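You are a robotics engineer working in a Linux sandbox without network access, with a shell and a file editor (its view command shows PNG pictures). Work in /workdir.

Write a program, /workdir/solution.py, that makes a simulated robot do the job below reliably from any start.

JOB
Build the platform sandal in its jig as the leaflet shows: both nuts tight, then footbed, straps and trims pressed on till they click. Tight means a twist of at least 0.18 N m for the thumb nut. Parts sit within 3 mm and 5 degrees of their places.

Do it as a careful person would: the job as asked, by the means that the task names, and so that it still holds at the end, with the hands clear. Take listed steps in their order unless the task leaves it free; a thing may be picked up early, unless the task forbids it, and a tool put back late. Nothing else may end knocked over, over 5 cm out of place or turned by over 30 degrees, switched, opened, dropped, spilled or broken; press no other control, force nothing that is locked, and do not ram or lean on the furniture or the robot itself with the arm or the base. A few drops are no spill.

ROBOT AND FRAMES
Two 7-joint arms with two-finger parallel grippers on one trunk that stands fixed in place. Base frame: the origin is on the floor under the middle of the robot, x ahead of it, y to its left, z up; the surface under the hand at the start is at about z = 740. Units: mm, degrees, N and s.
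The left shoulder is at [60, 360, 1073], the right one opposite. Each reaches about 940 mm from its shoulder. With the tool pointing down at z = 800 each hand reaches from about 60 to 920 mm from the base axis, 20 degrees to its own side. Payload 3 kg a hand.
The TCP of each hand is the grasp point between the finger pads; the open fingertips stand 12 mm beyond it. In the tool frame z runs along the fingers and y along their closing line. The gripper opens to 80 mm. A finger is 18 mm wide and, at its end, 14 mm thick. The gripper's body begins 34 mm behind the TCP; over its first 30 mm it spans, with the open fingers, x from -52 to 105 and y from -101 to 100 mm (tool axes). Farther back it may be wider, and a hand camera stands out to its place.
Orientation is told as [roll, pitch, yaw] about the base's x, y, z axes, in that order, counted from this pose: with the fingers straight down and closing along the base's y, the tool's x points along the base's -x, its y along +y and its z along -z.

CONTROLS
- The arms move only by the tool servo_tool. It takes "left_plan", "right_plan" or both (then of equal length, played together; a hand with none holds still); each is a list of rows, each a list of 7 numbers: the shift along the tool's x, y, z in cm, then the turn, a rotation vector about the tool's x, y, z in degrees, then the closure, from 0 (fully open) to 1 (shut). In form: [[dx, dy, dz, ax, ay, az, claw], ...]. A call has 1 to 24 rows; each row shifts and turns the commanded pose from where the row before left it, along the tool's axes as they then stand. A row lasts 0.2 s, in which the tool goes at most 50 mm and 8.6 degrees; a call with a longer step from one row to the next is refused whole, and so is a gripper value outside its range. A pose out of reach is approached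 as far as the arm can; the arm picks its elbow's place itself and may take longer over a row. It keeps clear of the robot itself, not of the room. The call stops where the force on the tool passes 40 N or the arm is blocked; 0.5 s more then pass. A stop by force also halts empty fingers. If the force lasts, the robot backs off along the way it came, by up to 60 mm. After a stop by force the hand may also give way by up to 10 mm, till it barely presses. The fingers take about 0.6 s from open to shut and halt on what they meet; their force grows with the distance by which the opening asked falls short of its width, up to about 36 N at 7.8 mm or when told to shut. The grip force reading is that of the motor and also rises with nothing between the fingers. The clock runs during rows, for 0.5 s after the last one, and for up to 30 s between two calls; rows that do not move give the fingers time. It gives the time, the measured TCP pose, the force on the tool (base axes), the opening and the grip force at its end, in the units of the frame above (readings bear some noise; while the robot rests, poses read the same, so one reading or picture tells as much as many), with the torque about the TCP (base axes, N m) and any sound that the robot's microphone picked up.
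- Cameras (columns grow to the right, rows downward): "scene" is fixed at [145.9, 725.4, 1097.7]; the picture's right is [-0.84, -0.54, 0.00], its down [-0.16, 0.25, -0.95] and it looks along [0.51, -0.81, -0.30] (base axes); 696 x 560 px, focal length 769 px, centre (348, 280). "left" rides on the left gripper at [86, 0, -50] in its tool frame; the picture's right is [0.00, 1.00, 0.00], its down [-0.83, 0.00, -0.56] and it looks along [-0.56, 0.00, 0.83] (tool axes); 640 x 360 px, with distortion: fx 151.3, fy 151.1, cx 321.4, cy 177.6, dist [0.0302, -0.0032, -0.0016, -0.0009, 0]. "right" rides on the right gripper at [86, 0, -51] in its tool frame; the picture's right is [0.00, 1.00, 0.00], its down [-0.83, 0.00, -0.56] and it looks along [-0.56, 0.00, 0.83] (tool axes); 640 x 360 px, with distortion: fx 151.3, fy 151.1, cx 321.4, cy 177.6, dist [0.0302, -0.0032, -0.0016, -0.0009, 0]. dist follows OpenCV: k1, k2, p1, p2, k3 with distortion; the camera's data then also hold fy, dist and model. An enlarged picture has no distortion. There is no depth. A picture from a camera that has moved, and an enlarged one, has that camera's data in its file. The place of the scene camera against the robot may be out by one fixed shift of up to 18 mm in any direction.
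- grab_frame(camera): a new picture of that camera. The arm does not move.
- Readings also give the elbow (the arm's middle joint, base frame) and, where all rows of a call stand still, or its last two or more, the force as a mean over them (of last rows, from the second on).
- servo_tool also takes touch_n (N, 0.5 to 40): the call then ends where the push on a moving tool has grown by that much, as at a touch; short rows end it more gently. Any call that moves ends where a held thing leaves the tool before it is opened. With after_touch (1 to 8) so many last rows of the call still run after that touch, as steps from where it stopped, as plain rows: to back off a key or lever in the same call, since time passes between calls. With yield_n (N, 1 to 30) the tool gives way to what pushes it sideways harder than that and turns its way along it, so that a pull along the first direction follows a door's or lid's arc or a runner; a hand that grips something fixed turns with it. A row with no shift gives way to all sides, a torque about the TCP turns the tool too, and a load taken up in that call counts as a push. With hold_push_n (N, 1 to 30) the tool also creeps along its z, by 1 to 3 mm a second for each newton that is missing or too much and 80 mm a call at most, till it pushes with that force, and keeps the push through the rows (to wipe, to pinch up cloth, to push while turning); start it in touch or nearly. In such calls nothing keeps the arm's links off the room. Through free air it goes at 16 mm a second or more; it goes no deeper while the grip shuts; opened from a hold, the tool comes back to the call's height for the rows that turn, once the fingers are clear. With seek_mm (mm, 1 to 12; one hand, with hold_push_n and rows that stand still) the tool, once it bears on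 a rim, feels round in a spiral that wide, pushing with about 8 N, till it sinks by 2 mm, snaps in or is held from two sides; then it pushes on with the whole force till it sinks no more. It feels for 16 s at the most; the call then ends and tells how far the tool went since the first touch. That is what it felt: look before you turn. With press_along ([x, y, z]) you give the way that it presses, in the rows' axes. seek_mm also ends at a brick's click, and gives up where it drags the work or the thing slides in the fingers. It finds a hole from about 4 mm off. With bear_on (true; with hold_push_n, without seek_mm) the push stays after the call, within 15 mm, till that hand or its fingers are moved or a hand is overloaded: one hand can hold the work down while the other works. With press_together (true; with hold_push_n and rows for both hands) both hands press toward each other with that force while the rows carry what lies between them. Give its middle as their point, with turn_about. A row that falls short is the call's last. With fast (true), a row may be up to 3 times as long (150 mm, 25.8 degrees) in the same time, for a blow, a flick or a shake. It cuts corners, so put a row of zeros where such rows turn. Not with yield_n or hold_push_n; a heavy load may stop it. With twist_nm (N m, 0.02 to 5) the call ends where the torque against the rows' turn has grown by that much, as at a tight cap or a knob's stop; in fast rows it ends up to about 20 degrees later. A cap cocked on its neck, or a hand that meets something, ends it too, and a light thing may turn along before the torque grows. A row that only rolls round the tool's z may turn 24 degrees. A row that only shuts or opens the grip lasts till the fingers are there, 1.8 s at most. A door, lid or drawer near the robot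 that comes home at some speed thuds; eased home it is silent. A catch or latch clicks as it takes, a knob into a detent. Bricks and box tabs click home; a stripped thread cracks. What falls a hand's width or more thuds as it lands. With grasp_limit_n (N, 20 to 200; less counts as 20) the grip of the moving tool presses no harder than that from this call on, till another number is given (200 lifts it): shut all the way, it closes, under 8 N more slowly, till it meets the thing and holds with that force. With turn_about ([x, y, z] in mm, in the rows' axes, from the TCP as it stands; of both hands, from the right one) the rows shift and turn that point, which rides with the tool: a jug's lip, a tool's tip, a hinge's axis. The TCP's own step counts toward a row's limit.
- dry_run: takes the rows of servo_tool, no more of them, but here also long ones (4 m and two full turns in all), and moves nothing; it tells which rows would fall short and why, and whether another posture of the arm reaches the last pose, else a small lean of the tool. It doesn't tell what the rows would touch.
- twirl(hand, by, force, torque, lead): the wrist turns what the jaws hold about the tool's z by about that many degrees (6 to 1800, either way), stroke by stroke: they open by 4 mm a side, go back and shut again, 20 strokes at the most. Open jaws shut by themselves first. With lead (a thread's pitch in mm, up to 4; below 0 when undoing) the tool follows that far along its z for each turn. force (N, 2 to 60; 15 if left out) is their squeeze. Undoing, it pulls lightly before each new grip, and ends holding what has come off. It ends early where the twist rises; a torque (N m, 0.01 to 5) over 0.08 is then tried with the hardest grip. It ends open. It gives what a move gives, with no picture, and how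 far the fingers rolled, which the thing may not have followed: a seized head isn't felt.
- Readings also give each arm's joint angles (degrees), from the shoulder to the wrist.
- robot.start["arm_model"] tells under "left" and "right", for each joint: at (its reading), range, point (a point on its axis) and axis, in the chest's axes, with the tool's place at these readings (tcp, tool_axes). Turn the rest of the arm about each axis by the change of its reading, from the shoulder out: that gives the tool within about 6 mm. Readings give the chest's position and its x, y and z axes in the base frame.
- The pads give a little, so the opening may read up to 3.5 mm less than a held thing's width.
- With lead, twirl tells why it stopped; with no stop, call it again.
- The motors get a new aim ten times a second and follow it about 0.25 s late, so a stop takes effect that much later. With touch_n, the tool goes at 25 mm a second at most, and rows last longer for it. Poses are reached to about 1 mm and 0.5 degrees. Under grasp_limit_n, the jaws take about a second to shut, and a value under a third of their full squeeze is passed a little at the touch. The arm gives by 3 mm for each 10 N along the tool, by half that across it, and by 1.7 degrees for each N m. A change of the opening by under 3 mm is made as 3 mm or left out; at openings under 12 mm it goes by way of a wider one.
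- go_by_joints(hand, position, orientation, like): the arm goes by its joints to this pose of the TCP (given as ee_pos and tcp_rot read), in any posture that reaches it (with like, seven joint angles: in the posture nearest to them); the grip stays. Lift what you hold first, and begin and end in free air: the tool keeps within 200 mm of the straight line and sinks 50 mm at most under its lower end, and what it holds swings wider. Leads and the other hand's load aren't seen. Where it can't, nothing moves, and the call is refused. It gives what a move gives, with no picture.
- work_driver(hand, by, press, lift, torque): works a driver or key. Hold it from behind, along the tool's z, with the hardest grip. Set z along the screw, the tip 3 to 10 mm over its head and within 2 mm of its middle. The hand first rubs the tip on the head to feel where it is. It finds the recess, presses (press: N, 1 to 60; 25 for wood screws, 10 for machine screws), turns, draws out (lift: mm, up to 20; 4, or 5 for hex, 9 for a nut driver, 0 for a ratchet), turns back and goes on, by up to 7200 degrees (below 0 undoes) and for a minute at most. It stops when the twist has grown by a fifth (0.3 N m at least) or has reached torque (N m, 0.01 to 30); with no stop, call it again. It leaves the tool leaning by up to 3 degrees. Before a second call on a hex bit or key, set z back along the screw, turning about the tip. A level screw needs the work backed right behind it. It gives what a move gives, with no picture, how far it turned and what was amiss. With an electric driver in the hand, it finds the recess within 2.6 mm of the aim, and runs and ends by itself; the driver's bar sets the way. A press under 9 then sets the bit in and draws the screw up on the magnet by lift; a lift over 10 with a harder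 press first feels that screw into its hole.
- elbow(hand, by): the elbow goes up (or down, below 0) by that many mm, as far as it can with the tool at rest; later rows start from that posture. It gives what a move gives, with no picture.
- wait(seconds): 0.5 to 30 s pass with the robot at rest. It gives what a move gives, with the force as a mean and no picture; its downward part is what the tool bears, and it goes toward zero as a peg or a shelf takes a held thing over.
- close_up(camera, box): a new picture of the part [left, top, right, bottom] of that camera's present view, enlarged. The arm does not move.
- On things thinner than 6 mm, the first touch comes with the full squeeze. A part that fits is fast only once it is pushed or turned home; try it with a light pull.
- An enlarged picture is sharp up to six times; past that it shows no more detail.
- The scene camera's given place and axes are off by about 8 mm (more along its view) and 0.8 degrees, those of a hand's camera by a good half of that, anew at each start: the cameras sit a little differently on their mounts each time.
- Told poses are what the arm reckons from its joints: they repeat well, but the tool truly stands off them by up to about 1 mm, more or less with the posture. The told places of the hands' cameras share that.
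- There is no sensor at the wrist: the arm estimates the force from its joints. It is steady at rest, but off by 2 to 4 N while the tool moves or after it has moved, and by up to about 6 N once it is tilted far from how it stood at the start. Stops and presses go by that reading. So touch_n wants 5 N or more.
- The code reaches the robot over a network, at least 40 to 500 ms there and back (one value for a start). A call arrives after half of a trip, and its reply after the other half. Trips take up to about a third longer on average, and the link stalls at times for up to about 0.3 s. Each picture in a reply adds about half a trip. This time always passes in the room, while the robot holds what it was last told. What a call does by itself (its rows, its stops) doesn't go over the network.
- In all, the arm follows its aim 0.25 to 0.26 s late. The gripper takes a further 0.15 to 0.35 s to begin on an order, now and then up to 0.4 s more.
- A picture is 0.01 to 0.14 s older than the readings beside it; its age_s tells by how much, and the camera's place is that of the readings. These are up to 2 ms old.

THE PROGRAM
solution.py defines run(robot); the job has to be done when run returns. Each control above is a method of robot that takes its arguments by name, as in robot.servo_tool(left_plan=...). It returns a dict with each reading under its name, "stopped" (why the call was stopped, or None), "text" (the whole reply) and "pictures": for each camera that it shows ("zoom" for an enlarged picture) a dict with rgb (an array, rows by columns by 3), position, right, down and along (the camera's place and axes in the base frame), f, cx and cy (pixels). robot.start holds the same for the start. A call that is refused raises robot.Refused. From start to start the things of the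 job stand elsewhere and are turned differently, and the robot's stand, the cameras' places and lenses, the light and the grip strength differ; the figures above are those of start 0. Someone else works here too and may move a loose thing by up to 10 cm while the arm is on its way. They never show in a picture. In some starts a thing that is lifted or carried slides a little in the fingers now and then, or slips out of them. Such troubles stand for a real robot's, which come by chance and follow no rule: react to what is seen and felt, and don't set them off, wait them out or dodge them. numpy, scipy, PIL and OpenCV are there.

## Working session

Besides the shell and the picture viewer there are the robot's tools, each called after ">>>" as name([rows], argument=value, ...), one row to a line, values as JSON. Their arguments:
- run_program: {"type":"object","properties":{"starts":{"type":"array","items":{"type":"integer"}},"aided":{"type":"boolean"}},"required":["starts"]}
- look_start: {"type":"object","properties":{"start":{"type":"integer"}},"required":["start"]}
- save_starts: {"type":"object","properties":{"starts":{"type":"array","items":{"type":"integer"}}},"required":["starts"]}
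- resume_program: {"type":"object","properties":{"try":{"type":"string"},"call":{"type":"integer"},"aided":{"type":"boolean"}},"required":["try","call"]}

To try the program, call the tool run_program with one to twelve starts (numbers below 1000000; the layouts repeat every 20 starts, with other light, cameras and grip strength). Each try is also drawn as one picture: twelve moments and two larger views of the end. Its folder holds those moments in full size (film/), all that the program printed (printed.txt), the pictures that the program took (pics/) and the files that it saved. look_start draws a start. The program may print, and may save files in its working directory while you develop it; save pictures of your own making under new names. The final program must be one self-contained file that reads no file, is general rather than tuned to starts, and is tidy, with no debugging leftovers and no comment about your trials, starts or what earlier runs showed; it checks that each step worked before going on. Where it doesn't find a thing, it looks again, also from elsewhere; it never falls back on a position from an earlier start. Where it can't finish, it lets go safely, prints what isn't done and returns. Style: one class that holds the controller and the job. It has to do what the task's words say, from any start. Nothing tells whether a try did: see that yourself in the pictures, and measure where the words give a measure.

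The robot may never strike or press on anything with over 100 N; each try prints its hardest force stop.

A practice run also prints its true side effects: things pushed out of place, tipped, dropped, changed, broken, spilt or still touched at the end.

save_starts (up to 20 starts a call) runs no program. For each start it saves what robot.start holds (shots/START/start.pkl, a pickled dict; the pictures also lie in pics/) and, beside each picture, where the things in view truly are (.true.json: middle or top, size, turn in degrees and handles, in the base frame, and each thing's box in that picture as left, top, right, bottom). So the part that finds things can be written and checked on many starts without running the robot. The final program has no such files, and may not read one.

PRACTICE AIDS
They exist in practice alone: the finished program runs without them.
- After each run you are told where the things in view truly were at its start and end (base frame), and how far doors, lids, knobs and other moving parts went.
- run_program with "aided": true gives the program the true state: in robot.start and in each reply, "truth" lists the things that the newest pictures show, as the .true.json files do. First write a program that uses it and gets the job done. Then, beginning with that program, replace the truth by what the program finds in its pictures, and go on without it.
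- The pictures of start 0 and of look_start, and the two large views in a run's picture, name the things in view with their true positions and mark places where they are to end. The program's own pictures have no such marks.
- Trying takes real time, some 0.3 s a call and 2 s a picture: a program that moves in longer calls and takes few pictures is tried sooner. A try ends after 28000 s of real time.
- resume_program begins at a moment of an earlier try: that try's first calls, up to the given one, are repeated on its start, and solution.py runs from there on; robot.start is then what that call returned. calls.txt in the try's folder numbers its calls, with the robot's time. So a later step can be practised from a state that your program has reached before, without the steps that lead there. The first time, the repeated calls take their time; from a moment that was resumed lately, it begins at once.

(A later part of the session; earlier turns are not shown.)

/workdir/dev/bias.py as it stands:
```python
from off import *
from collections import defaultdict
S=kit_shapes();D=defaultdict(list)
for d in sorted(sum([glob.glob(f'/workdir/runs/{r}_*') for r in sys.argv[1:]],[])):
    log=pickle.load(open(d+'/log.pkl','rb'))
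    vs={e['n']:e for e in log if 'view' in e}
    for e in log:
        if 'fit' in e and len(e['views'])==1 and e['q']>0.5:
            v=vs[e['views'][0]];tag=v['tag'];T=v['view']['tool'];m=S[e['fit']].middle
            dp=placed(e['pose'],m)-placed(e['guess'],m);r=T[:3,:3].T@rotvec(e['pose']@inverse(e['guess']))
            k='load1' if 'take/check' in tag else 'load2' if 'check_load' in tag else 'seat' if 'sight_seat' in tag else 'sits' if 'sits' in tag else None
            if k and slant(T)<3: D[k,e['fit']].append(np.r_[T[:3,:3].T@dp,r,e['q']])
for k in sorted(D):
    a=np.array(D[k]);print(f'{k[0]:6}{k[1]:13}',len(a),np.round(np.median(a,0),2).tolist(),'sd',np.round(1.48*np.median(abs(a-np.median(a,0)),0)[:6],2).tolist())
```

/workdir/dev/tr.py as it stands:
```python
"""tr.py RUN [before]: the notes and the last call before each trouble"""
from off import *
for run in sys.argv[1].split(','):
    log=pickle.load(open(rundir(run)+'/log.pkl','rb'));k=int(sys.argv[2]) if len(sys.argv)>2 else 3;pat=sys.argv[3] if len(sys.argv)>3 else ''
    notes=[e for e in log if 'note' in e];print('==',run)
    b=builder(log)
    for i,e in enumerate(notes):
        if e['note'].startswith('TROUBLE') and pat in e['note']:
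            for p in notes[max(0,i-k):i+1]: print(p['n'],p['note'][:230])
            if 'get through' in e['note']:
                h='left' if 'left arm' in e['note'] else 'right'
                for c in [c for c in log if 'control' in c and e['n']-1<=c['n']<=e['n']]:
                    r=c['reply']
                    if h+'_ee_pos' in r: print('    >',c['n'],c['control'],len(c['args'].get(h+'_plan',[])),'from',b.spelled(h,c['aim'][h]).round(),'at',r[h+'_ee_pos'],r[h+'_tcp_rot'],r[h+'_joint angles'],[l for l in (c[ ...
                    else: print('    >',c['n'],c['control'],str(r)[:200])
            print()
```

```bash
cd /workdir/dev; python tr.py 023_start34 4 | head -24 | cut -c1-250; python tr.py 023_start22,023_start20 5 | cut -c1-220 | grep -v "^$" | head -70
```

```text
== 023_start34
400 take instep strap right w 54.90333706689559 [ 761. -111.  768.   -7.  -12.  149.] cost 9.5
403   load q0.67 [ 0.3  0.3 -0.5] [0.  0.3 0.2] gap 55.0
403 set_down [648. 140. 767.  -8. -13. 150.]
405   feel 6 True [-0.1  0.9  2.2] [0.3, 0.8, 0.3] None
411 TROUBLE ['fetch', 'reach_for', 'travel', 'move'] Trouble('the left arm did not get through (out of reach)')
    > 410 servo_tool 24 from [ 619.  519. 1087.   -0.   -0.    0.] at [593.6, 262.9, 898.0] [28.0, 19.9, -152.8] [-43.4, 23.7, 61.2, 140.5, 59.3, -10.8, -209.9] ['']
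    > 411 servo_tool 8 from [ 593.  262.  899.  -17.  -29. -158.] at [587.2, 193.8, 847.9] [9.1, 41.7, 163.2] [-27.6, 36.7, 44.6, 144.8, 10.9, -33.1, -209.8] ['']

405   feel 6 True [-0.1  0.9  2.2] [0.3, 0.8, 0.3] None
411 TROUBLE ['fetch', 'reach_for', 'travel', 'move'] Trouble('the left arm did not get through (out of reach)')
411 STEP 9 instep strap AGAIN
454 survey [('dai', 564, -291, 756, 0.82), ('but', 653, -295, 754, 0.7), ('ins', 656, 135, 762, 0.57)]
459 TROUBLE ['fetch', 'reach_for', 'travel', 'move'] Trouble('the left arm did not get through (out of reach)')
    > 458 servo_tool 24 from [ 620.  520. 1088.    0.   -0.   -0.] at [594.0, 262.1, 898.0] [27.9, 19.6, -152.9] [-42.3, 23.0, 60.0, 140.3, 59.6, -9.9, -209.6] ['']
    > 459 servo_tool 8 from [ 593.  263.  899.  -17.  -29. -158.] at [587.5, 191.9, 847.6] [8.9, 41.7, 162.3] [-27.6, 36.7, 44.5, 144.7, 10.1, -32.6, -209.9] ['']

454 survey [('dai', 564, -291, 756, 0.82), ('but', 653, -295, 754, 0.7), ('ins', 656, 135, 762, 0.57)]
459 TROUBLE ['fetch', 'reach_for', 'travel', 'move'] Trouble('the left arm did not get through (out of reach)')
459 STEP 9 instep strap AGAIN
498 survey [('but', 654, -294, 754, 0.9), ('dai', 564, -291, 756, 0.83), ('ins', 655, 136, 762, 0.59)]
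503 TROUBLE ['fetch', 'reach_for', 'travel', 'move'] Trouble('the left arm did not get through (out of reach)')
    > 502 servo_tool 24 from [ 619.  519. 1087.    0.   -0.    0.] at [593.2, 271.3, 906.0] [28.3, 16.8, -149.7] [-38.8, 17.5, 54.6, 140.4, 61.4, -3.5, -205.6] ['']
    > 503 servo_tool 9 from [ 594.  272.  905.  -17.  -28. -154.] at [586.8, 189.6, 846.4] [6.6, 42.6, 157.5] [-26.6, 36.6, 42.5, 144.8, 5.9, -32.7, -209.9] ['']
== 023_start22
94   inspect [0.93, 0.94, 0.93, 0.94] [ 0.2 -0.2  0. ] [-0. -0. -0.]
95   feel 10 False [ 0.1  0.3 -0.2] [-0.7, 0.3, 2.5] None
95 take blue layer right w 57 [ 733. -420.  763.    0.   -0.  180.] cost 4.8
98   load q0.92 [-0.5  0.1  0.2] [-0.1  1.  -0.3] gap 56.6
100   load q0.36 [ 6.6 -0.1  1.5] [-0.3 -3.7  0.2] gap 55.6
100 TROUBLE ['attempt', 'carry_out', 'carry_out', 'lower'] Trouble('the blue layer has slid too far in the fingers')
298   feel 6 False [-0.4 -0.5  1.6] [0.9, -3.0, 0.5] None
298    hop 1 [ 0.4 -0.5 -0. ] [ -0.3  -0.9 -11.5] 11.6 False
299    ! servo_tool  stopped in row 4 (left hand): the force on the tool passed its limit at 40 N (the readings are from after the stop); the commanded pose is now the mea
299   feel 20 True [ 0.2 -1.5 11.2] [1.0, -2.1, 2.0] None
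300    ! servo_tool  stopped in row 1 (left hand): the force on the tool passed its limit at 40 N (the readings are from after the stop); the commanded pose is now the mea
300 TROUBLE ['carry_out', 'carry_out', 'lower', 'move'] Trouble('the left arm did not get through (stopped in row 1 (left hand): the force on the tool passed its limit at 40 N (the readings are from after the stop); the 
    > 299 servo_tool 4 from [680. -95. 828.  -1.   0. -91.] at [680.1, -96.4, 827.8] [-0.1, -0.6, -90.5] [19.7, 62.0, 27.3, 63.0, -27.0, 60.5, -43.2] []
    > 300 servo_tool 2 from [680. -96. 828.  -1.   0. -91.] at [679.8, -95.4, 826.4] [-0.2, -0.6, -90.5] [19.5, 62.0, 27.3, 63.3, -27.0, 60.4, -43.3] []
737   feel 6 True [ 0.9  0.4 20.8] [-2.2, -2.2, -0.2] None
737    hop 46 [ 0.6  2.3 -0.7] [-14.2   1.1 -13.2] 19.3 False
740   load q0.66 [-0.  0. -0.] [-0.1 -0.   0.2] gap 67.5
742   feel 6 True [-0.2  0.1 20.8] [-3.2, -0.7, 0.3] None
742    hop 47 [ 0.6 -2.4 -0.6] [-14.   -2.4 -13.2] 19.3 False
743 TROUBLE ['attempt', 'carry_out', 'carry_out', 'lower'] Trouble('the toe strap would not go onto its seat')
== 023_start20
131   inspect [0.91, 0.92, 0.91, 0.92] [ 0.1 -0.   0.1] [-0. -0. -0.]
132   feel 10 False [-0.2  0.5  0.4] [2.2, -2.4, 3.6] None
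132 take blue layer left w 57 [625. 211. 763.  -0.  -0.   0.] cost 3.0
135   load q0.85 [-0.   0.2 -0.1] [0.1 0.  0.3] gap 55.4
136    ! servo_tool  stopped in row 4 (left hand): the held thing left the tool; the commanded pose is now the measured one
136 TROUBLE ['carry_out', 'lower', 'travel', 'move'] Trouble('the left arm did not get through (stopped in row 4 (left hand): the held thing left the tool; the commanded pose is now the measured one)')
    > 135 close_up {'stopped': None, '1.25 times; it has an f, cx and cy of its own': ''}
    > 136 servo_tool 15 from [625. 211. 791.   0.  -0.  -0.] at [619.8, 177.2, 866.7] [-0.1, 0.0, -11.7] [10.2, 23.9, 7.9, 118.9, -5.2, 37.4, 9.9] []
245   inspect [0.93, 0.94, 0.93, 0.94] [-0.2 -0.1 -0.1] [-0. -0. -0.]
246   feel 10 False [ 0.1 -1.2  0.2] [0.8, -0.3, 0.4] None
246 take yellow layer left w 57 [625. 100. 763.  -0.  -0.   0.] cost 4.0
249   load q0.88 [-0.2  0.2 -0.4] [-0.   0.3 -0.2] gap 55.4
250    ! servo_tool thud stopped in row 5 (left hand): the held thing left the tool; the commanded pose is now the measured one
250 TROUBLE ['carry_out', 'lower', 'travel', 'move'] Trouble('the left arm did not get through (stopped in row 5 (left hand): the held thing left the tool; the commanded pose is now the measured one)')
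    > 249 close_up {'stopped': None, '1.25 times; it has an f, cx and cy of its own': ''}
    > 250 servo_tool 15 from [625. 100. 793.  -0.  -0.   0.] at [614.1, 63.8, 867.4] [0.1, -0.1, -21.4] [6.1, 31.4, 23.4, 109.4, -17.9, 42.7, 18.3] []
385   inspect [0.91, 0.91, 0.91, 0.91] [-0.1  0.   0.1] [-0.   0.   0.7]
386   feel 10 False [0.1 0.3 0.1] [0.9, -1.3, 3.4] None
386 take nut left w 26.0 [ 689.   10.  763.   -0.    0. -149.] cost 7.7
389   load q0.89 [ 0.2  0.2 -0.7] [ 0.3  0.6 -0.1] gap 23.4
390    ! servo_tool  stopped in row 5 (left hand): the held thing left the tool; the commanded pose is now the measured one
390 TROUBLE ['carry_out', 'lower', 'travel', 'move'] Trouble('the left arm did not get through (stopped in row 5 (left hand): the held thing left the tool; the commanded pose is now the measured one)')
    > 389 close_up {'stopped': None, '1.79 times; it has an f, cx and cy of its own': ''}
    > 390 servo_tool 8 from [ 689.   10.  793.   -0.    0. -149.] at [628.4, 5.2, 870.4] [0.1, -0.3, -115.7] [0.4, 41.8, 36.7, 97.8, -30.6, 50.6, -65.8] []
635    press 30 -2.2999999999999545 [-10.2, -5.3, 29.7] None
636    press 30 -2.3999999999999773 [-7.5, -3.8, 28.9] None
639    ! servo_tool thud 
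643   sight daisy q0.36 [ 0.3  0.6 -0.2] [ 0.6  0.3 -1.7]
644   sight daisy q0.29 [ 0.6  0.4 -0.6] [-0.1  0.3 -0.7]
644 TROUBLE ['attempt', 'carry_out', 'carry_out', 'finish'] Trouble('the daisy did not click home')
```

```bash
cd /workdir/dev; python bias.py 023 | grep -E "daisy|button|nut|plate|seat|footbed"; grep -B1 -A8 "hop 0 .* 34.1 " ../runs/023_start20/notes.txt | cut -c1-150 | head -12; for s in 22 27 29 37 38; do grep "feel 20 True" ../runs/023_start$s/notes.txt | awk '{print}' | cut -c1-100 | grep -v -E "\-?[0-9.]+ +[12]\.[0-9 ]\]" | sed "s/^/$s /"; done; sed -n '/STEP 10 daisy/,/TROUBLE/p' ../runs/023_start20/notes.txt | tail -22 | cut -c1-130
```

```text
load1 button        14 [-0.06, 0.17, -0.67, -0.06, -1.38, 0.0, 0.76] sd [0.33, 0.15, 0.34, 0.08, 0.79, 0.01]
load1 daisy         12 [-0.0, 0.2, 0.52, -0.08, 0.06, 0.02, 0.69] sd [0.51, 0.25, 0.44, 0.22, 0.27, 0.23]
load1 footbed       11 [-0.23, 0.07, -0.26, -0.17, -0.09, -0.13, 0.85] sd [0.35, 0.26, 0.46, 0.13, 0.18, 0.22]
load1 nut           31 [0.27, 0.17, -0.69, -0.02, -0.22, -0.04, 0.95] sd [0.48, 0.25, 0.61, 0.13, 0.24, 0.16]
load2 button        7 [0.15, 0.05, -0.24, -0.03, -1.93, -0.0, 0.83] sd [0.11, 0.05, 0.19, 0.08, 0.35, 0.01]
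load2 daisy         15 [-0.06, 0.03, 0.04, -0.06, 0.63, -0.12, 0.66] sd [0.14, 0.03, 0.14, 0.16, 0.41, 0.14]
load2 footbed       14 [-0.02, 0.01, 0.06, -0.08, -0.02, -0.06, 0.81] sd [0.08, 0.04, 0.05, 0.1, 0.05, 0.06]
load2 nut           24 [0.32, 0.03, -0.19, 0.01, 0.31, 0.01, 0.94] sd [0.27, 0.06, 0.17, 0.08, 0.17, 0.15]
seat  blue layer    24 [0.26, -0.0, 0.27, -0.0, 0.01, 0.0, 0.72] sd [0.49, 0.64, 0.44, 0.03, 0.02, 0.22]
seat  plate         23 [-1.38, 0.62, -0.0, -0.0, 0.0, -0.0, 0.92] sd [0.75, 0.29, 0.02, 0.0, 0.0, 0.0]
sits  button        8 [-0.02, 0.27, -0.58, -0.05, 0.07, 0.46, 0.84] sd [0.2, 0.14, 0.19, 0.06, 0.02, 0.54]
sits  daisy         8 [0.24, 0.86, 0.85, -0.0, 0.05, 0.19, 0.75] sd [0.84, 0.54, 0.13, 0.05, 0.17, 0.21]
sits  footbed       43 [-0.01, -0.0, 1.13, 0.05, -0.21, -0.03, 0.67] sd [0.78, 0.52, 0.74, 0.21, 0.22, 0.19]
sits  nut           23 [0.03, 0.36, -0.99, 0.03, -0.25, -1.14, 0.83] sd [0.54, 0.7, 0.37, 0.15, 0.13, 3.03]
198 t255   feel 6 False [0.7 0.2 0.1] [-1.2, -0.6, 0.6] None
198 t255    hop 0 [0. 0. 0.] [  0.1   0.7 -34.1] 34.1 False
199 t256   feel 20 True [ 0.6 -0.2 33.7] [0.0, -0.5, -0.4] None
202 t258   load q0.87 [ 0.  0. -0.] [ 0. -0. -0.] gap 55.8
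204 t261   feel 6 False [-0.2 -0.2  0.2] [-0.1, -1.3, -0.3] None
204 t261    hop 1 [ 0.4 -0.5 -0. ] [  0.2  -0.7 -34.2] 34.2 False
205 t264   feel 20 False [-0.1 -0.1  2.2] [0.1, 0.8, 6.3] None
210 t268   sight blue layer q0.84 [-0.6  0.4 -0.5] [-0.4  0.1 -0. ]
210 t268 STEP 3 yellow layer 
214 t277   inspect [0.68, 0.78, 0.42, 0.38, 0.35, 0.39, 0.35, 0.32] [1.  0.9 0.3] [ 0.  -0.   0.1]
22 216 t267   feel 20 True [ 0.1 -0.1 35. ] [2.7, -3.0, 0.6] None
22 222 t274   feel 20 True [-0.5 -1.  35.3] [1.3, 0.2, 0.9] None
22 293 t379   feel 20 True [0.1 1.  9.5] [2.5, -1.0, 3.1] None
22 299 t386   feel 20 True [ 0.2 -1.5 11.2] [1.0, -2.1, 2.0] None
29 340 t533   feel 20 True [-0.3 -0.2 31.6] [0.1, -1.1, 1.0] None
37 216 t305   feel 20 True [-0.3  0.9 33.9] [-0.3, 0.7, -0.3] None
38 209 t276   feel 20 True [ 0.3  0.  34.7] [1.6, -0.9, -0.9] None
739 t1354   sight footbed q0.52 [ 0.5  0.5 -1.4] [ 0.1 -1.   0.3]
740 t1354   sight daisy q0.77 [-0.3  0.9 -1.1] [-0.1  0.2  0.3]
740 t1354 STEP 11 button 
743 t1359   inspect [0.9, 0.88, 0.89, 0.89] [-0.4 -0.3 -0. ] [-0.  -0.  -0.5]
745 t1360   inspect [0.84, 0.87, 0.85, 0.87] [ 0.2 -0.1 -0. ] [-0.   0.  -1.1]
746 t1363   feel 10 False [0.  0.2 0.2] [-0.9, 0.5, 4.5] None
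746 t1363 take button left w 22.0 [ 411. -190.  753.   -0.    0.  -61.] cost 3.4
747 t1364    ! servo_tool  stopped in row 1 (left hand): the force on the tool passed its limit at 40 N (the readings are from aft
750 t1366   load q0.69 [ 0.   0.2 -0.6] [-0.1 -1.3  0. ] gap 21.1
752 t1369   sight plate q0.92 [ 0.6 -0.6 -0. ] [0. 0. 0.]
754 t1370   load q0.77 [ 0.2  0.  -0.2] [-0.  -0.4  0. ] gap 21.1
756 t1373   feel 6 True [ 0.  -0.4  8. ] [-0.3, -0.8, 1.7] None
756 t1373    hop 0 [0. 0. 0.] [-0.2  0.  -6.1] 6.0 False
759 t1376   feel 6 True [0.3 0.3 7.4] [0.6, -1.2, 1.4] None
759 t1376    hop 1 [ 0.4 -0.5  0. ] [ 0.9 -0.2 -5.4] 5.4 False
762 t1379   feel 6 True [ 0.2 -0.6  8.2] [0.2, -0.5, 0.6] None
762 t1379    hop 2 [-0.9  0.1 -0. ] [-1.3  0.3 -6.3] 6.2 False
765 t1382    ! servo_tool snap stopped in row 3 (left hand): the force on the tool changed by as much as was asked; the commanded 
765 t1382   feel 6 True [-0.4  0.5  3.2] [0.2, -0.5, 1.6] snap
765 t1382    hop 3 [0.9 0.7 0. ] [ 1.4  0.3 -1.2] 1.2 True
771 t1386   sight footbed q0.66 [ 0.7  0.3 -2.5] [-0.5  0.   0. ]
772 t1386   sight button q0.78 [0.3 0.3 0.4] [ 0.1 -0.1 -0.5]
```

```bash
cd /workdir; ls; wc -l src/*.py; cat src/a_shapes.py src/b_robot.py
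```

```text
__pycache__
dev
last.py
lay.py
mont.py
pics
runs
shots
solution.py
src
start0
  319 src/a_shapes.py
  141 src/b_robot.py
  157 src/c_vision.py
   70 src/d_find.py
  187 src/e_scan.py
  189 src/f_plan.py
  356 src/g_job.py
 1419 total
"""Builds the platform sandal of the leaflet with two arms and their hand cameras.

Units are mm, degrees and N.  A pose is a 4 x 4 matrix in the base frame.  A part's own frame has
its origin in the middle of its underside and z up; a sole's x points to its toe.
"""
import itertools
from collections import namedtuple
from types import SimpleNamespace

import cv2
import numpy as np
from scipy import ndimage
from scipy.interpolate import CubicSpline
from scipy.spatial.transform import Rotation

# The kit.
SOLE_HALF = [(-112, 0), (-110.4, 10), (-104.7, 20), (-96, 27.1), (-84, 30.9), (-72, 31), (-54, 29.4),
             (-30, 28), (-6, 29.7), (12, 32.6), (30, 37), (45, 40.2), (60, 41.1), (78, 39.2),
             (90, 34.7), (102, 24.9), (108.3, 15.5), (112, 0)]
OUTSOLE, LAYER, FOOTBED, NUT = 8.0, 12.0, 16.0, 10.0        # thicknesses
STUDS, STUD_TOP, PITCH = (22.0, -82.0), 78.0, 1.25
TIGHT = 0.28        # N m: a reading that proves a nut tight, with room for the reading's error
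STRAPS = {      # where its slots lie, the height to hold it at, and half of its middle line
    "toe strap": SimpleNamespace(slot=60.0, hold=23.5, half=[
        (33.5, 0), (33.5, 8.3), (33, 17.9), (30.4, 29.4), (23.3, 40.3), (11.9, 46.7), (0, 48.3)]),
    "instep strap": SimpleNamespace(slot=-30.0, hold=50.0, half=[
        (21, 0), (21, 7.8), (22.5, 26.1), (25.5, 46.1), (24.9, 60.1), (16, 70.9), (0, 74.5)])}
SOLES = ("outsole", "blue layer", "yellow layer", "footbed")
TRIMS = ("daisy", "button")
PLATE = 1.3         # how far the plate round a strap's stud lies under the seat of its trim

# The workplace, in the outsole's axes: the board, and boxes for the jig's blocks and what lies beside the board.
BOARD_X, BOARD_Y, BOARD = (-450, 450), (-75, 225), 10.0
FIXTURES = [((-124, -15, 0), (-112, 15, 6)), ((112, -15, 0), (124, 15, 6)),
            ((-92, 32, 0), (-68, 44, 6)), ((-92, -44, 0), (-68, -32, 6)),
            ((44, 41, 0), (68, 53, 6)), ((44, -53, 0), (68, -41, 6)),
            ((478, -160, -10), (640, 320, 85)), ((-640, -160, -10), (-510, 320, 48))]
SPARE_SPOTS = [(x, y, 0) for x in (215, 300) for y in (-15, 75, 165)] + [(x, -170, -BOARD) for x in (110, 220, 330)]
LEAFLET = ((-212, 247, -10), (212, 382, 260))       # it leans from one corner to the other

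# The leaflet's steps: a part, how it is fixed, the x and z of its seat on the outsole, how far above
# the seat it meets what guides it there, and by how much it must sink from that to be in the guide.
Step = namedtuple("Step", "kind fixing x z rise sink")
STEPS = [*(Step(f"{colour} layer", "stack", 0, 8 + 12 * index, 70 - 12 * index, 4.5)
           for index, colour in enumerate(("blue", "yellow", "blue", "yellow", "blue"))),
         *(Step("nut", "screw", x, 68, 11, 1.4) for x in STUDS), Step("footbed", "click", 0, 69, 9, 3.5),
         Step("toe strap", "click", 60, 75.5, 10.5, 3.5), Step("instep strap", "click", -30, 75.5, 10.5, 3.5),
         Step("daisy", "click", 60, 127.5, 5.5, 2.2), Step("button", "click", -30, 153.5, 5.5, 2.2)]

# Colour cues: weights of log red, green and blue that fall from a part to its surroundings.
BLUE, YELLOW, RED, DARK, LIGHT, ANY = np.array([
    (-0.8, 0, 0.8), (0.2, 0.8, -1), (1, -1, 0), (-0.3, -0.3, -0.3), (0.3, 0.3, 0.3), (0, 0, 0)])
# What a part's middle looks like: for each cue, the values at which the part is ruled out and likely.
COLOURS = {"outsole": [(DARK, 0.3, 0.6), (BLUE, 0.6, 0.3)],
           "blue layer": [(BLUE, 0.2, 0.5)], "yellow layer": [(YELLOW, 0.1, 0.3)],
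           "footbed": [(BLUE, 0.3, 0.1), (YELLOW, 0.6, 0.35), (DARK, 0.9, 0.6)],
           **dict.fromkeys(("nut", *TRIMS), [(YELLOW, 0.05, 0.3), (RED, 0.7, 0.45)])}
# How a strap can rest (a rotation vector), and after what turn it then looks the same again.
STRAP_RESTS = (((0, 90, 0), 360), ((0, 0, 0), 180), ((95, 0, 0), 360), ((135, 0, 0), 360))

# The robot.  A box is its low and its high corner; those of the palm are in the tool frame.
SIDES = {"left": 1, "right": -1}
PALM = [((-24, -101, -60), (24, 101, -34)), ((-32, -101, -108), (32, 101, -60)), ((-52, -24, -100), (-24, 24, -46)),
        ((32, -10, -108), (90, 10, -65)), ((72, -18, -90), (116, 18, -41)), ((-58, -101, -260), (90, 101, -108))]
WRIST, WRIST_SWEEP, WRIST_RADIUS = 207.0, 140.0, 52.0       # its rounded links sweep a disc behind the tool
TIP = 12.0          # how far the fingers reach beyond the tool's point
GIVE = 0.3          # mm by which the arm gives along the tool for each newton
PARK = (560, 160, 15)       # from the left shoulder
UPRIGHT = [-15, 5, 0, 110, 0, 65, -15]      # about an arm's joint angles there, with the elbow up
TABLE = 740.0
TRIES = 6           # at each step
# Yaw, lean, sway and distance of the views in which a hand's camera is checked.
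CALIBRATION_VIEWS = ((170, 22, 0, 280), (175, 40, -15, 180), (130, 5, 18, 200), (85, 25, -20, 170),
                     (45, 5, 15, 250), (-5, 5, -10, 180), (-60, 20, 0, 210))
# The spots over which a hand surveys its half of the board; each new survey takes the next three.
SURVEY_SPOTS = (((290, 70), (50, 70), (200, -140)), ((380, 110), (150, 130), (300, -120)),
                ((330, 40), (100, 100), (120, -180)))
# A spiral of sideways shifts at which a part is offered to its guide, one after the other.
HOPS = [0.65 * np.sqrt(k % 16) * np.array([np.cos(2.4 * k), np.sin(2.4 * k), 0]) for k in range(48)]

UP = np.array([0.0, 0.0, 1.0])
DOWN = np.diag([-1.0, 1.0, -1.0])
CORNERS = np.array(list(itertools.product((0, 1), repeat=3)))


def turn(vector):
    """The rotation matrix of a rotation vector in degrees."""
    return Rotation.from_rotvec(vector, degrees=True).as_matrix()


def rotvec(matrix):
    return Rotation.from_matrix(matrix[:3, :3]).as_rotvec(degrees=True)


def frame(shift=(0, 0, 0), rotation=(0, 0, 0)):
    """A pose from a position and a rotation vector or matrix."""
    pose = np.eye(4)
    pose[:3, :3] = turn(rotation) if np.ndim(rotation) == 1 else rotation
    pose[:3, 3] = shift
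    return pose


def inverse(pose):
    return frame(-pose[:3, :3].T @ pose[:3, 3], pose[:3, :3].T)


def placed(pose, points):
    return np.asarray(points, float) @ pose[:3, :3].T + pose[:3, 3]


def raised(pose, height):
    return frame(pose[:3, 3] + height * UP, pose[:3, :3])


def backed(tool, distance):
    return frame(tool[:3, 3] - distance * tool[:3, 2], tool[:3, :3])


def apart(a, b):
    """The distance and the angle between two poses."""
    return np.linalg.norm(a[:3, 3] - b[:3, 3]), np.linalg.norm(rotvec(inverse(a) @ b))


def slant(pose):
    """The angle between a pose's z axis and the vertical."""
    return np.degrees(np.arccos(min(abs(pose[2, 2]), 1.0)))


def unit(vectors):
    return vectors / np.maximum(np.linalg.norm(vectors, axis=-1, keepdims=True), 1e-9)


def heading(vector):
    return np.degrees(np.arctan2(vector[1], vector[0]))


def corners(box):
    return np.asarray(box, float)[CORNERS, (0, 1, 2)]


def best_first(options):
    return sorted((option for option in options if np.isfinite(option.cost)), key=lambda option: option.cost)


def hand_boxes(gap):
    """The hand with its fingers `gap` apart."""
    fingers = [np.sort([(-wide, side * gap / 2, back), (wide, side * (gap / 2 + thick), front)], axis=0)
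               for side in (1, -1) for wide, thick, back, front in ((9, 14, -10, TIP), (11, 30, -34, -10))]
    return np.array(fingers + PALM, float)


def spaced(line, step):
    """Evenly spaced points along an open polyline."""
    way = np.r_[0, np.cumsum(np.linalg.norm(np.diff(line, axis=0), axis=1))]
    at = np.linspace(0, way[-1], int(way[-1] / step) + 2)
    return np.column_stack([np.interp(at, way, column) for column in line.T])


def smooth(knots, step, ends="not-a-knot"):
    """Evenly spaced points on the spline through the knots."""
    way = np.r_[0, np.cumsum(np.linalg.norm(np.diff(knots, axis=0), axis=1))]
    return spaced(CubicSpline(way, knots, bc_type=ends)(np.linspace(0, way[-1], 600)), step)


def ring(radius, count=24, x=0.0):
    angle = np.linspace(0, 2 * np.pi, count, endpoint=False)
    return np.column_stack([x + radius * np.cos(angle), radius * np.sin(angle)])


def oblong(x0, x1, y0, y1):
    return np.array([(x0, y0), (x1, y0), (x1, y1), (x0, y1)], float)


def grid(x, y, cell):
    return np.dstack(np.meshgrid(np.arange(*x, cell), np.arange(*y, cell), indexing="ij"))


def at_height(points, z):
    return np.concatenate([points, np.broadcast_to(z, points.shape[:-1])[..., None]], axis=-1)


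def prism(outline, low, high, cue, step=2.0, top=None, axes=np.eye(3)):
    """Samples of the edges of an upright prism over an anticlockwise outline.

    A sample has a point, a tangent, the normals of its two faces and a colour cue.  It shows where
    just one of the faces is in sight; a crease (the upper rim, if `top` gives its cue) shows always.
    """
    ahead = np.roll(outline, -1, axis=0)
    tangents = at_height(unit(ahead - outline), 0)
    walls = np.cross(tangents, UP)
    rows = []
    for a, b, tangent, wall, before in zip(outline, ahead, tangents, walls, np.roll(walls, 1, axis=0)):
        count = max(1, round(np.linalg.norm(b - a) / step))
        for point in a + (b - a) * (np.arange(count)[:, None] + 0.5) / count:
            rows.append([[*point, high], tangent, UP, wall, cue if top is None else top, top is not None])
            if low < high:
                rows.append([[*point, low], tangent, -UP, wall, cue, False])
        for z in np.arange(low + step / 2, high, step):
            rows.append([[*a, z], UP, before, wall, cue, False])
    point, tangent, one, two, cues, crease = (np.array(column) for column in zip(*rows))
    return dict(point=point @ axes, tangent=tangent @ axes, one=one @ axes, two=two @ axes, cue=cues,
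                crease=crease)


def opening(outline, z, cue):
    """The rim of a hole or slot."""
    return prism(outline[::-1], z, z, cue, 1.0, top=cue)


def shape(pieces, cloud, period, **more):
    """A part: its edges, a cloud of points on it, and the turn after which it fits its seat again."""
    edges = {key: np.concatenate([piece[key] for piece in pieces]) for key in pieces[0]}
    box = np.array([cloud.min(axis=0), cloud.max(axis=0)])
    return SimpleNamespace(**edges, cloud=cloud, box=box, middle=box.mean(axis=0), period=period, **more)


def flat_shape(pieces, outline, face, period):
    size = np.abs(outline).max()
    spots = grid((-size, size), (-size, size), 4.0).reshape(-1, 2)
    inside = spots[[cv2.pointPolygonTest(outline.astype(np.float32), spot, False) > 0 for spot in spots]]
    cloud = np.vstack([at_height(inside, face), at_height(outline, face), at_height(outline, 0)])
    return shape(pieces, cloud, period, outline=outline, size=size, face=face, skin=None)


def strap_shape(half):
    """An arch 25 wide (x) and 3 thick, with a tab at each foot and a stud on its crown."""
    half = np.array(half, float)
    line = smooth(np.vstack([half[1:], half[-2:0:-1] * (-1, 1)]), 2.5, ((1, (0, 1)), (1, (0, -1))))
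    normal = unit(np.gradient(line, axis=0))[:, ::-1] * (1, -1)
    axes = np.array([(0, 1, 0), (0, 0, 1), (1, 0, 0)], float)
    outer, inner, crown = line + 1.5 * normal, line - 1.5 * normal, half[-1, 1]
    pieces = [prism(np.vstack([outer, inner[::-1]]), -12.5, 12.5, RED, axes=axes),
              prism(ring(8.3), crown + 2.5, crown + 2.5, -RED, top=-RED)]
    cells = [(np.array([outer[i], outer[i + 1], inner[i + 1], inner[i]]), 12.5) for i in range(len(line) - 1)]
    for foot in (half[0, 0], -half[0, 0]):
        tab = oblong(foot - 1.5, foot + 1.5, 0, half[1, 1])
        pieces.append(prism(tab, -10, 10, RED, 1.0, axes=axes))
        cells.append((tab, 10))
    skin = np.array([np.vstack([at_height(cell, -w), at_height(cell, w)]) @ axes for cell, w in cells])
    outside = spaced(np.vstack([(outer[0, 0], 0), outer, (outer[-1, 0], 0)]), 3.0)
    cloud = np.vstack([at_height(outside, w) @ axes for w in np.linspace(-12.5, 12.5, 5)]
                      + [at_height(inner, w) @ axes for w in (-12.5, 12.5)] + [at_height(ring(3, 6), crown + 9)])
    return shape(pieces, cloud, 180, skin=skin, line=at_height(line, 0) @ axes, normal=at_height(normal, 0) @ axes)


def kit_shapes():
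    half = np.array(SOLE_HALF, float)
    sole = smooth(np.vstack([half * (1, -1), half[-2::-1]]), 3.0, "periodic")[:-1]
    holes = [opening(ring(4.6, 28, x), LAYER, ANY) for x in STUDS]
    slots = [opening(oblong(s.slot - 10.6, s.slot + 10.6, y - 2.4, y + 2.4), FOOTBED, LIGHT)
             for s in STRAPS.values() for y in (s.half[0][0], -s.half[0][0])]
    petal = smooth(np.array([(12, -5), (15.7, -4.4), (18.3, -2.2), (19, 0), (18.3, 2.2), (15.7, 4.4), (12, 5)]), 1.5)
    petals = np.vstack([petal[:-1] @ turn([0, 0, angle])[:2, :2].T for angle in range(0, 360, 45)])
    nut, button, plate = ring(13, 12), ring(11), ring(8.3, 32)
    return {
        "outsole": flat_shape([prism(sole, 0, OUTSOLE, DARK, 3)], sole, OUTSOLE, 360),
        "blue layer": flat_shape([prism(sole, 0, LAYER, BLUE, 3), *holes], sole, LAYER, 360),
        "yellow layer": flat_shape([prism(sole, 0, LAYER, YELLOW, 3), *holes], sole, LAYER, 360),
        "footbed": flat_shape([prism(sole, 0, FOOTBED, RED, 3, top=ANY), *slots], sole, FOOTBED, 360),
        "nut": flat_shape([prism(nut, 0, NUT, YELLOW, 1, top=ANY), opening(ring(4.3), NUT, LIGHT)], nut, NUT, 30),
        "daisy": flat_shape([prism(petals, 8.9, 13.8, ANY, 1.5, top=ANY), prism(ring(6), 13.8, 16, YELLOW, 1.5)],
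                            petals, 13.8, 45),
        "button": flat_shape([prism(button, 0.5, 10.5, YELLOW, 1.4)], button, 10.5, 15),
        "plate": flat_shape([prism(plate, 0, 0, -RED, top=-RED)], plate, 0, 360),
        **{kind: strap_shape(strap.half) for kind, strap in STRAPS.items()}}


def grip(point, closing, approach, width, spare=12.0, final=False):
    """A way to hold a part: the tool's pose in the part's frame, and whether it will do for fitting it."""
    rotation = np.column_stack([np.cross(closing, approach), closing, approach])
    return SimpleNamespace(pose=frame(point, rotation), width=width, gap=min(width + spare, 80.0), final=final)


def flat_grips(kind, model):
    """Across a sole's waist or round a small part, with the fingertips just off the ground."""
    sole = kind in SOLES
    lift = {"daisy": 3.5, "footbed": 3.0}.get(kind, 1.7)
    grips = []
    for x, yaw, pitch in itertools.product((-30, -22, -38) if sole else (0,), range(0, 360, 180 if sole else 15),
                                           (0, 15, -15, 24, -24, 36, -36)):
        closing = turn([0, 0, yaw])[:, 1 if sole else 0]
        approach = turn(pitch * closing) @ -UP
        point = (x, 0, lift - TIP * approach[2] + 9 * np.linalg.norm(approach[:2]))
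        grips.append(grip(point, closing, approach, *((57, 17) if sole else (2 * model.size, 12)),
                          final=not pitch and (sole or yaw % model.period == 0)))
    return grips


def strap_grips(kind, model):
    """Across both legs; and, only to move the strap, by its wall or across its band."""
    x, y, _ = np.eye(3)
    grips = []
    for side in (1, -1):
        for angle, way in itertools.product((0, 15, 25, 30, 35, 40, 45, 50, 60, 75, 90, 105, 120), (1, -1)):
            approach = turn(way * angle * y) @ -UP
            grips.append(grip(STRAPS[kind].hold * UP - 5.5 * approach, side * y, approach, 2 * model.box[1, 1],
                              final=angle <= 50))
        for angle in (0, 20, -20, 35, -35):
            walls = [((model.line[:, 2].max() + 3.75) * UP, UP, 10.5)]
            for point, normal in zip(model.line[3:-3:4], model.normal[3:-3:4]):
                grips.append(grip(point, side * x, turn(angle * x) @ -normal, 25))
                walls += [(point, normal, 3)] * int(abs(point[1]) > 17)
            for (point, normal, width), way in itertools.product(walls, (x, -x)):
                approach = turn(angle * normal) @ way
                grips.append(grip(point - 5.5 * approach, side * normal, approach, width, 13))
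    return grips


def drag_grips(model):
    """Both fingertips on top of a sole."""
    grips = []
    for y, side, roll in itertools.product((0, 14, -14), (1, -1), (0, 12, -12, 24, -24)):
        closing = np.array([side, 0.0, 0.0])
        approach = turn(roll * closing) @ -UP
        point = np.array([5, y, model.face + 0.5 + 9 * abs(approach[1])]) - TIP * approach
        grips.append(grip(point, closing, approach, 60))
    return grips


class Trouble(Exception):
    """A step did not work out."""


class SandalBuilder:
    def __init__(self, robot):
        self.robot = robot
        self.state = robot.start
        self.shapes = kit_shapes()
        self.grips = {kind: (strap_grips if kind in STRAPS else flat_grips)(kind, model)
                      for kind, model in self.shapes.items()}
        self.bias = {hand: np.zeros(3) for hand in SIDES}       # brings both arms' readings into one frame
        self.aim = {hand: self.pose(hand) for hand in SIDES}    # the pose that the rows so far add up to
        self.claw = dict.fromkeys(SIDES, 0.0)
        self.load = dict.fromkeys(SIDES)
        self.optics, self.lens, self.shoulder = {}, {}, {}
        for hand in SIDES:
            picture = self.optics[hand] = robot.start["pictures"][hand]
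            axes = Rotation.from_matrix(np.column_stack([picture[key] for key in ("right", "down", "along")]))
            self.lens[hand] = inverse(self.pose(hand)) @ frame(picture["position"], axes.as_matrix())
            self.shoulder[hand] = (np.array(robot.start["arm_model"][hand]["point"][0])
                                   @ np.array(robot.start["chest axes"]) + robot.start["chest position"])
        self.board = self.sandal = None
        self.room = np.zeros((0, 3))
        self.parts = []         # the loose parts
        self.done = 0           # how many of the steps are done
        self.fitter = None      # the hand that has set out for the seat in this step
        self.surveys = 0
        self.clicked = False

    # ---- Moving ----

    def call(self, control, **arguments):
        reply = getattr(self.robot, control)(**arguments)
        if "left_ee_pos" in reply:
            self.state = reply
        self.clicked |= any(sound in str(reply.get("heard")) for sound in ("snap", "click"))
        return reply

    def pose(self, hand):
        rotation = Rotation.from_euler("xyz", self.state[f"{hand}_tcp_rot"], degrees=True)
        return frame(self.state[f"{hand}_ee_pos"] + self.bias[hand], rotation.as_matrix() @ DOWN)

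    def gap(self, hand):
        return self.state[f"{hand}_grip_width"]

    def bearing(self, hand, point):
        return heading(point - self.shoulder[hand])

    def attitude(self, hand, point, yaw, lean=0.0, sway=0.0):
        """A tool rotation: the fingers lean away from the shoulder and sway across that."""
        tilt = turn([0, 0, self.bearing(hand, point)]) @ (sway, -lean, 0)
        return turn(tilt) @ turn([0, 0, yaw]) @ DOWN

    def spelled(self, hand, pose):
        """A pose as position, tilt and a yaw that is counted within the wrist's range."""
        axis = -pose[:3, 2]
        tilt = unit(np.cross(UP, axis)) * np.degrees(np.arccos(np.clip(axis[2], -1, 1)))
        middle = self.bearing(hand, pose[:3, 3]) - 45 * SIDES[hand]
        yaw = heading(turn(-tilt) @ -pose[:3, 0])
        return np.r_[pose[:3, 3], tilt[:2], middle + (yaw - middle + 180) % 360 - 180]

    def between(self, hand, start, goal, stride=45.0, swing=8.0):
        """The poses, a row apart, that lead from one pose to another."""
        a, b = self.spelled(hand, start), self.spelled(hand, goal)
        turning = np.linalg.norm(b[3:5] - a[3:5]) + abs(b[5] - a[5])
        count = int(max(np.linalg.norm(b[:3] - a[:3]) / stride, turning / swing)) + 1
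        return [frame(x[:3], turn([*x[3:5], 0]) @ turn([0, 0, x[5]]) @ DOWN)
                for x in np.linspace(a, b, count + 1)[1:]]

    def through(self, hand, goals, start=None, **pace):
        poses = [self.aim[hand] if start is None else start]
        for goal in goals:
            if max(apart(poses[-1], goal)) > 0.01:
                poses += self.between(hand, poses[-1], goal, **pace)
        return poses[1:] or poses

    def rows(self, hand, poses):
        steps = [inverse(a) @ b for a, b in zip([self.aim[hand], *poses], poses)]
        return [[*(step[:3, 3] / 10).tolist(), *rotvec(step).tolist(), self.claw[hand]] for step in steps]

    def play(self, hand, poses, **options):
        """Takes the tool through the poses; tells why it stopped, if it did."""
        for first in range(0, len(poses), 24):
            batch = poses[first:first + 24]
            stopped = self.call("servo_tool", **{f"{hand}_plan": self.rows(hand, batch)}, **options)["stopped"]
            self.aim[hand] = batch[-1]
            if stopped:
                self.aim[hand] = self.pose(hand)
                return stopped
        return None

    def push(self, hand, poses, force, **options):
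        """Goes through the poses while pressing straight down; afterwards the aim lies under the tool."""
        stopped = self.play(hand, poses, hold_push_n=force, press_along=(-self.aim[hand][2, :3]).tolist(), **options)
        if not stopped:
            give = GIVE * (1 + self.aim[hand][2, 2] ** 2) / 2 * self.state[f"{hand}_ft_force"][2]
            self.aim[hand] = raised(self.aim[hand], self.pose(hand)[2, 3] - give - self.aim[hand][2, 3])
        return stopped

    def ease(self, hand):
        """Stops pressing."""
        self.play(hand, self.through(hand, [raised(self.aim[hand], self.pose(hand)[2, 3] - self.aim[hand][2, 3])]))

    def move(self, hand, *goals, **pace):
        """A move through free air, at whose end the reckoned aim is checked against the reading."""
        stopped = self.play(hand, self.through(hand, goals, **pace))
        error = inverse(self.aim[hand]) @ self.pose(hand)
        distance, angle = apart(self.aim[hand], self.pose(hand))
        share = 1.0 if distance > 1.5 or angle > 0.8 else 0.3
        self.aim[hand] = self.aim[hand] @ frame(share * error[:3, 3], share * rotvec(error))
        if stopped or distance > 10:
            raise Trouble(f"the {hand} arm did not get through ({stopped or 'out of reach'})")

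    def feel(self, hand, goal, force, stride=5.0):
        """A slow move that ends at a touch; tells whether there was one."""
        return bool(self.play(hand, self.through(hand, [goal], stride=stride), touch_n=force))

    def set_gap(self, hand, gap):
        self.claw[hand] = float(np.clip(1 - gap / 80, 0, 1))
        if self.play(hand, [self.aim[hand]]):       # a stop halts the fingers
            self.play(hand, [self.aim[hand]])

    def strain(self, hand, pose):
        """How near a pose is to the end of the arm's reach or the wrist's range; beyond 1 it is past it."""
        axis = pose[:3, 2]
        wrist = pose[:3, 3] - WRIST * axis - self.shoulder[hand]
        along = wrist @ axis
        stretch = np.hypot(np.linalg.norm(wrist - along * axis) - 88, along)
        twist = self.spelled(hand, pose)[5] - self.bearing(hand, pose[:3, 3]) + 45 * SIDES[hand]
        return max(abs(stretch - 513) / 195, abs(twist) / 152)

    def can_follow(self, hand, goals):
        """Asks the robot whether the arm gets through these poses."""
        poses = self.through(hand, goals, stride=1000, swing=70)
        try:
            reply = self.call("dry_run", **{f"{hand}_plan": self.rows(hand, poses)})
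        except self.robot.Refused:
            return False
        return f"{hand} hand would fall short" not in reply
```

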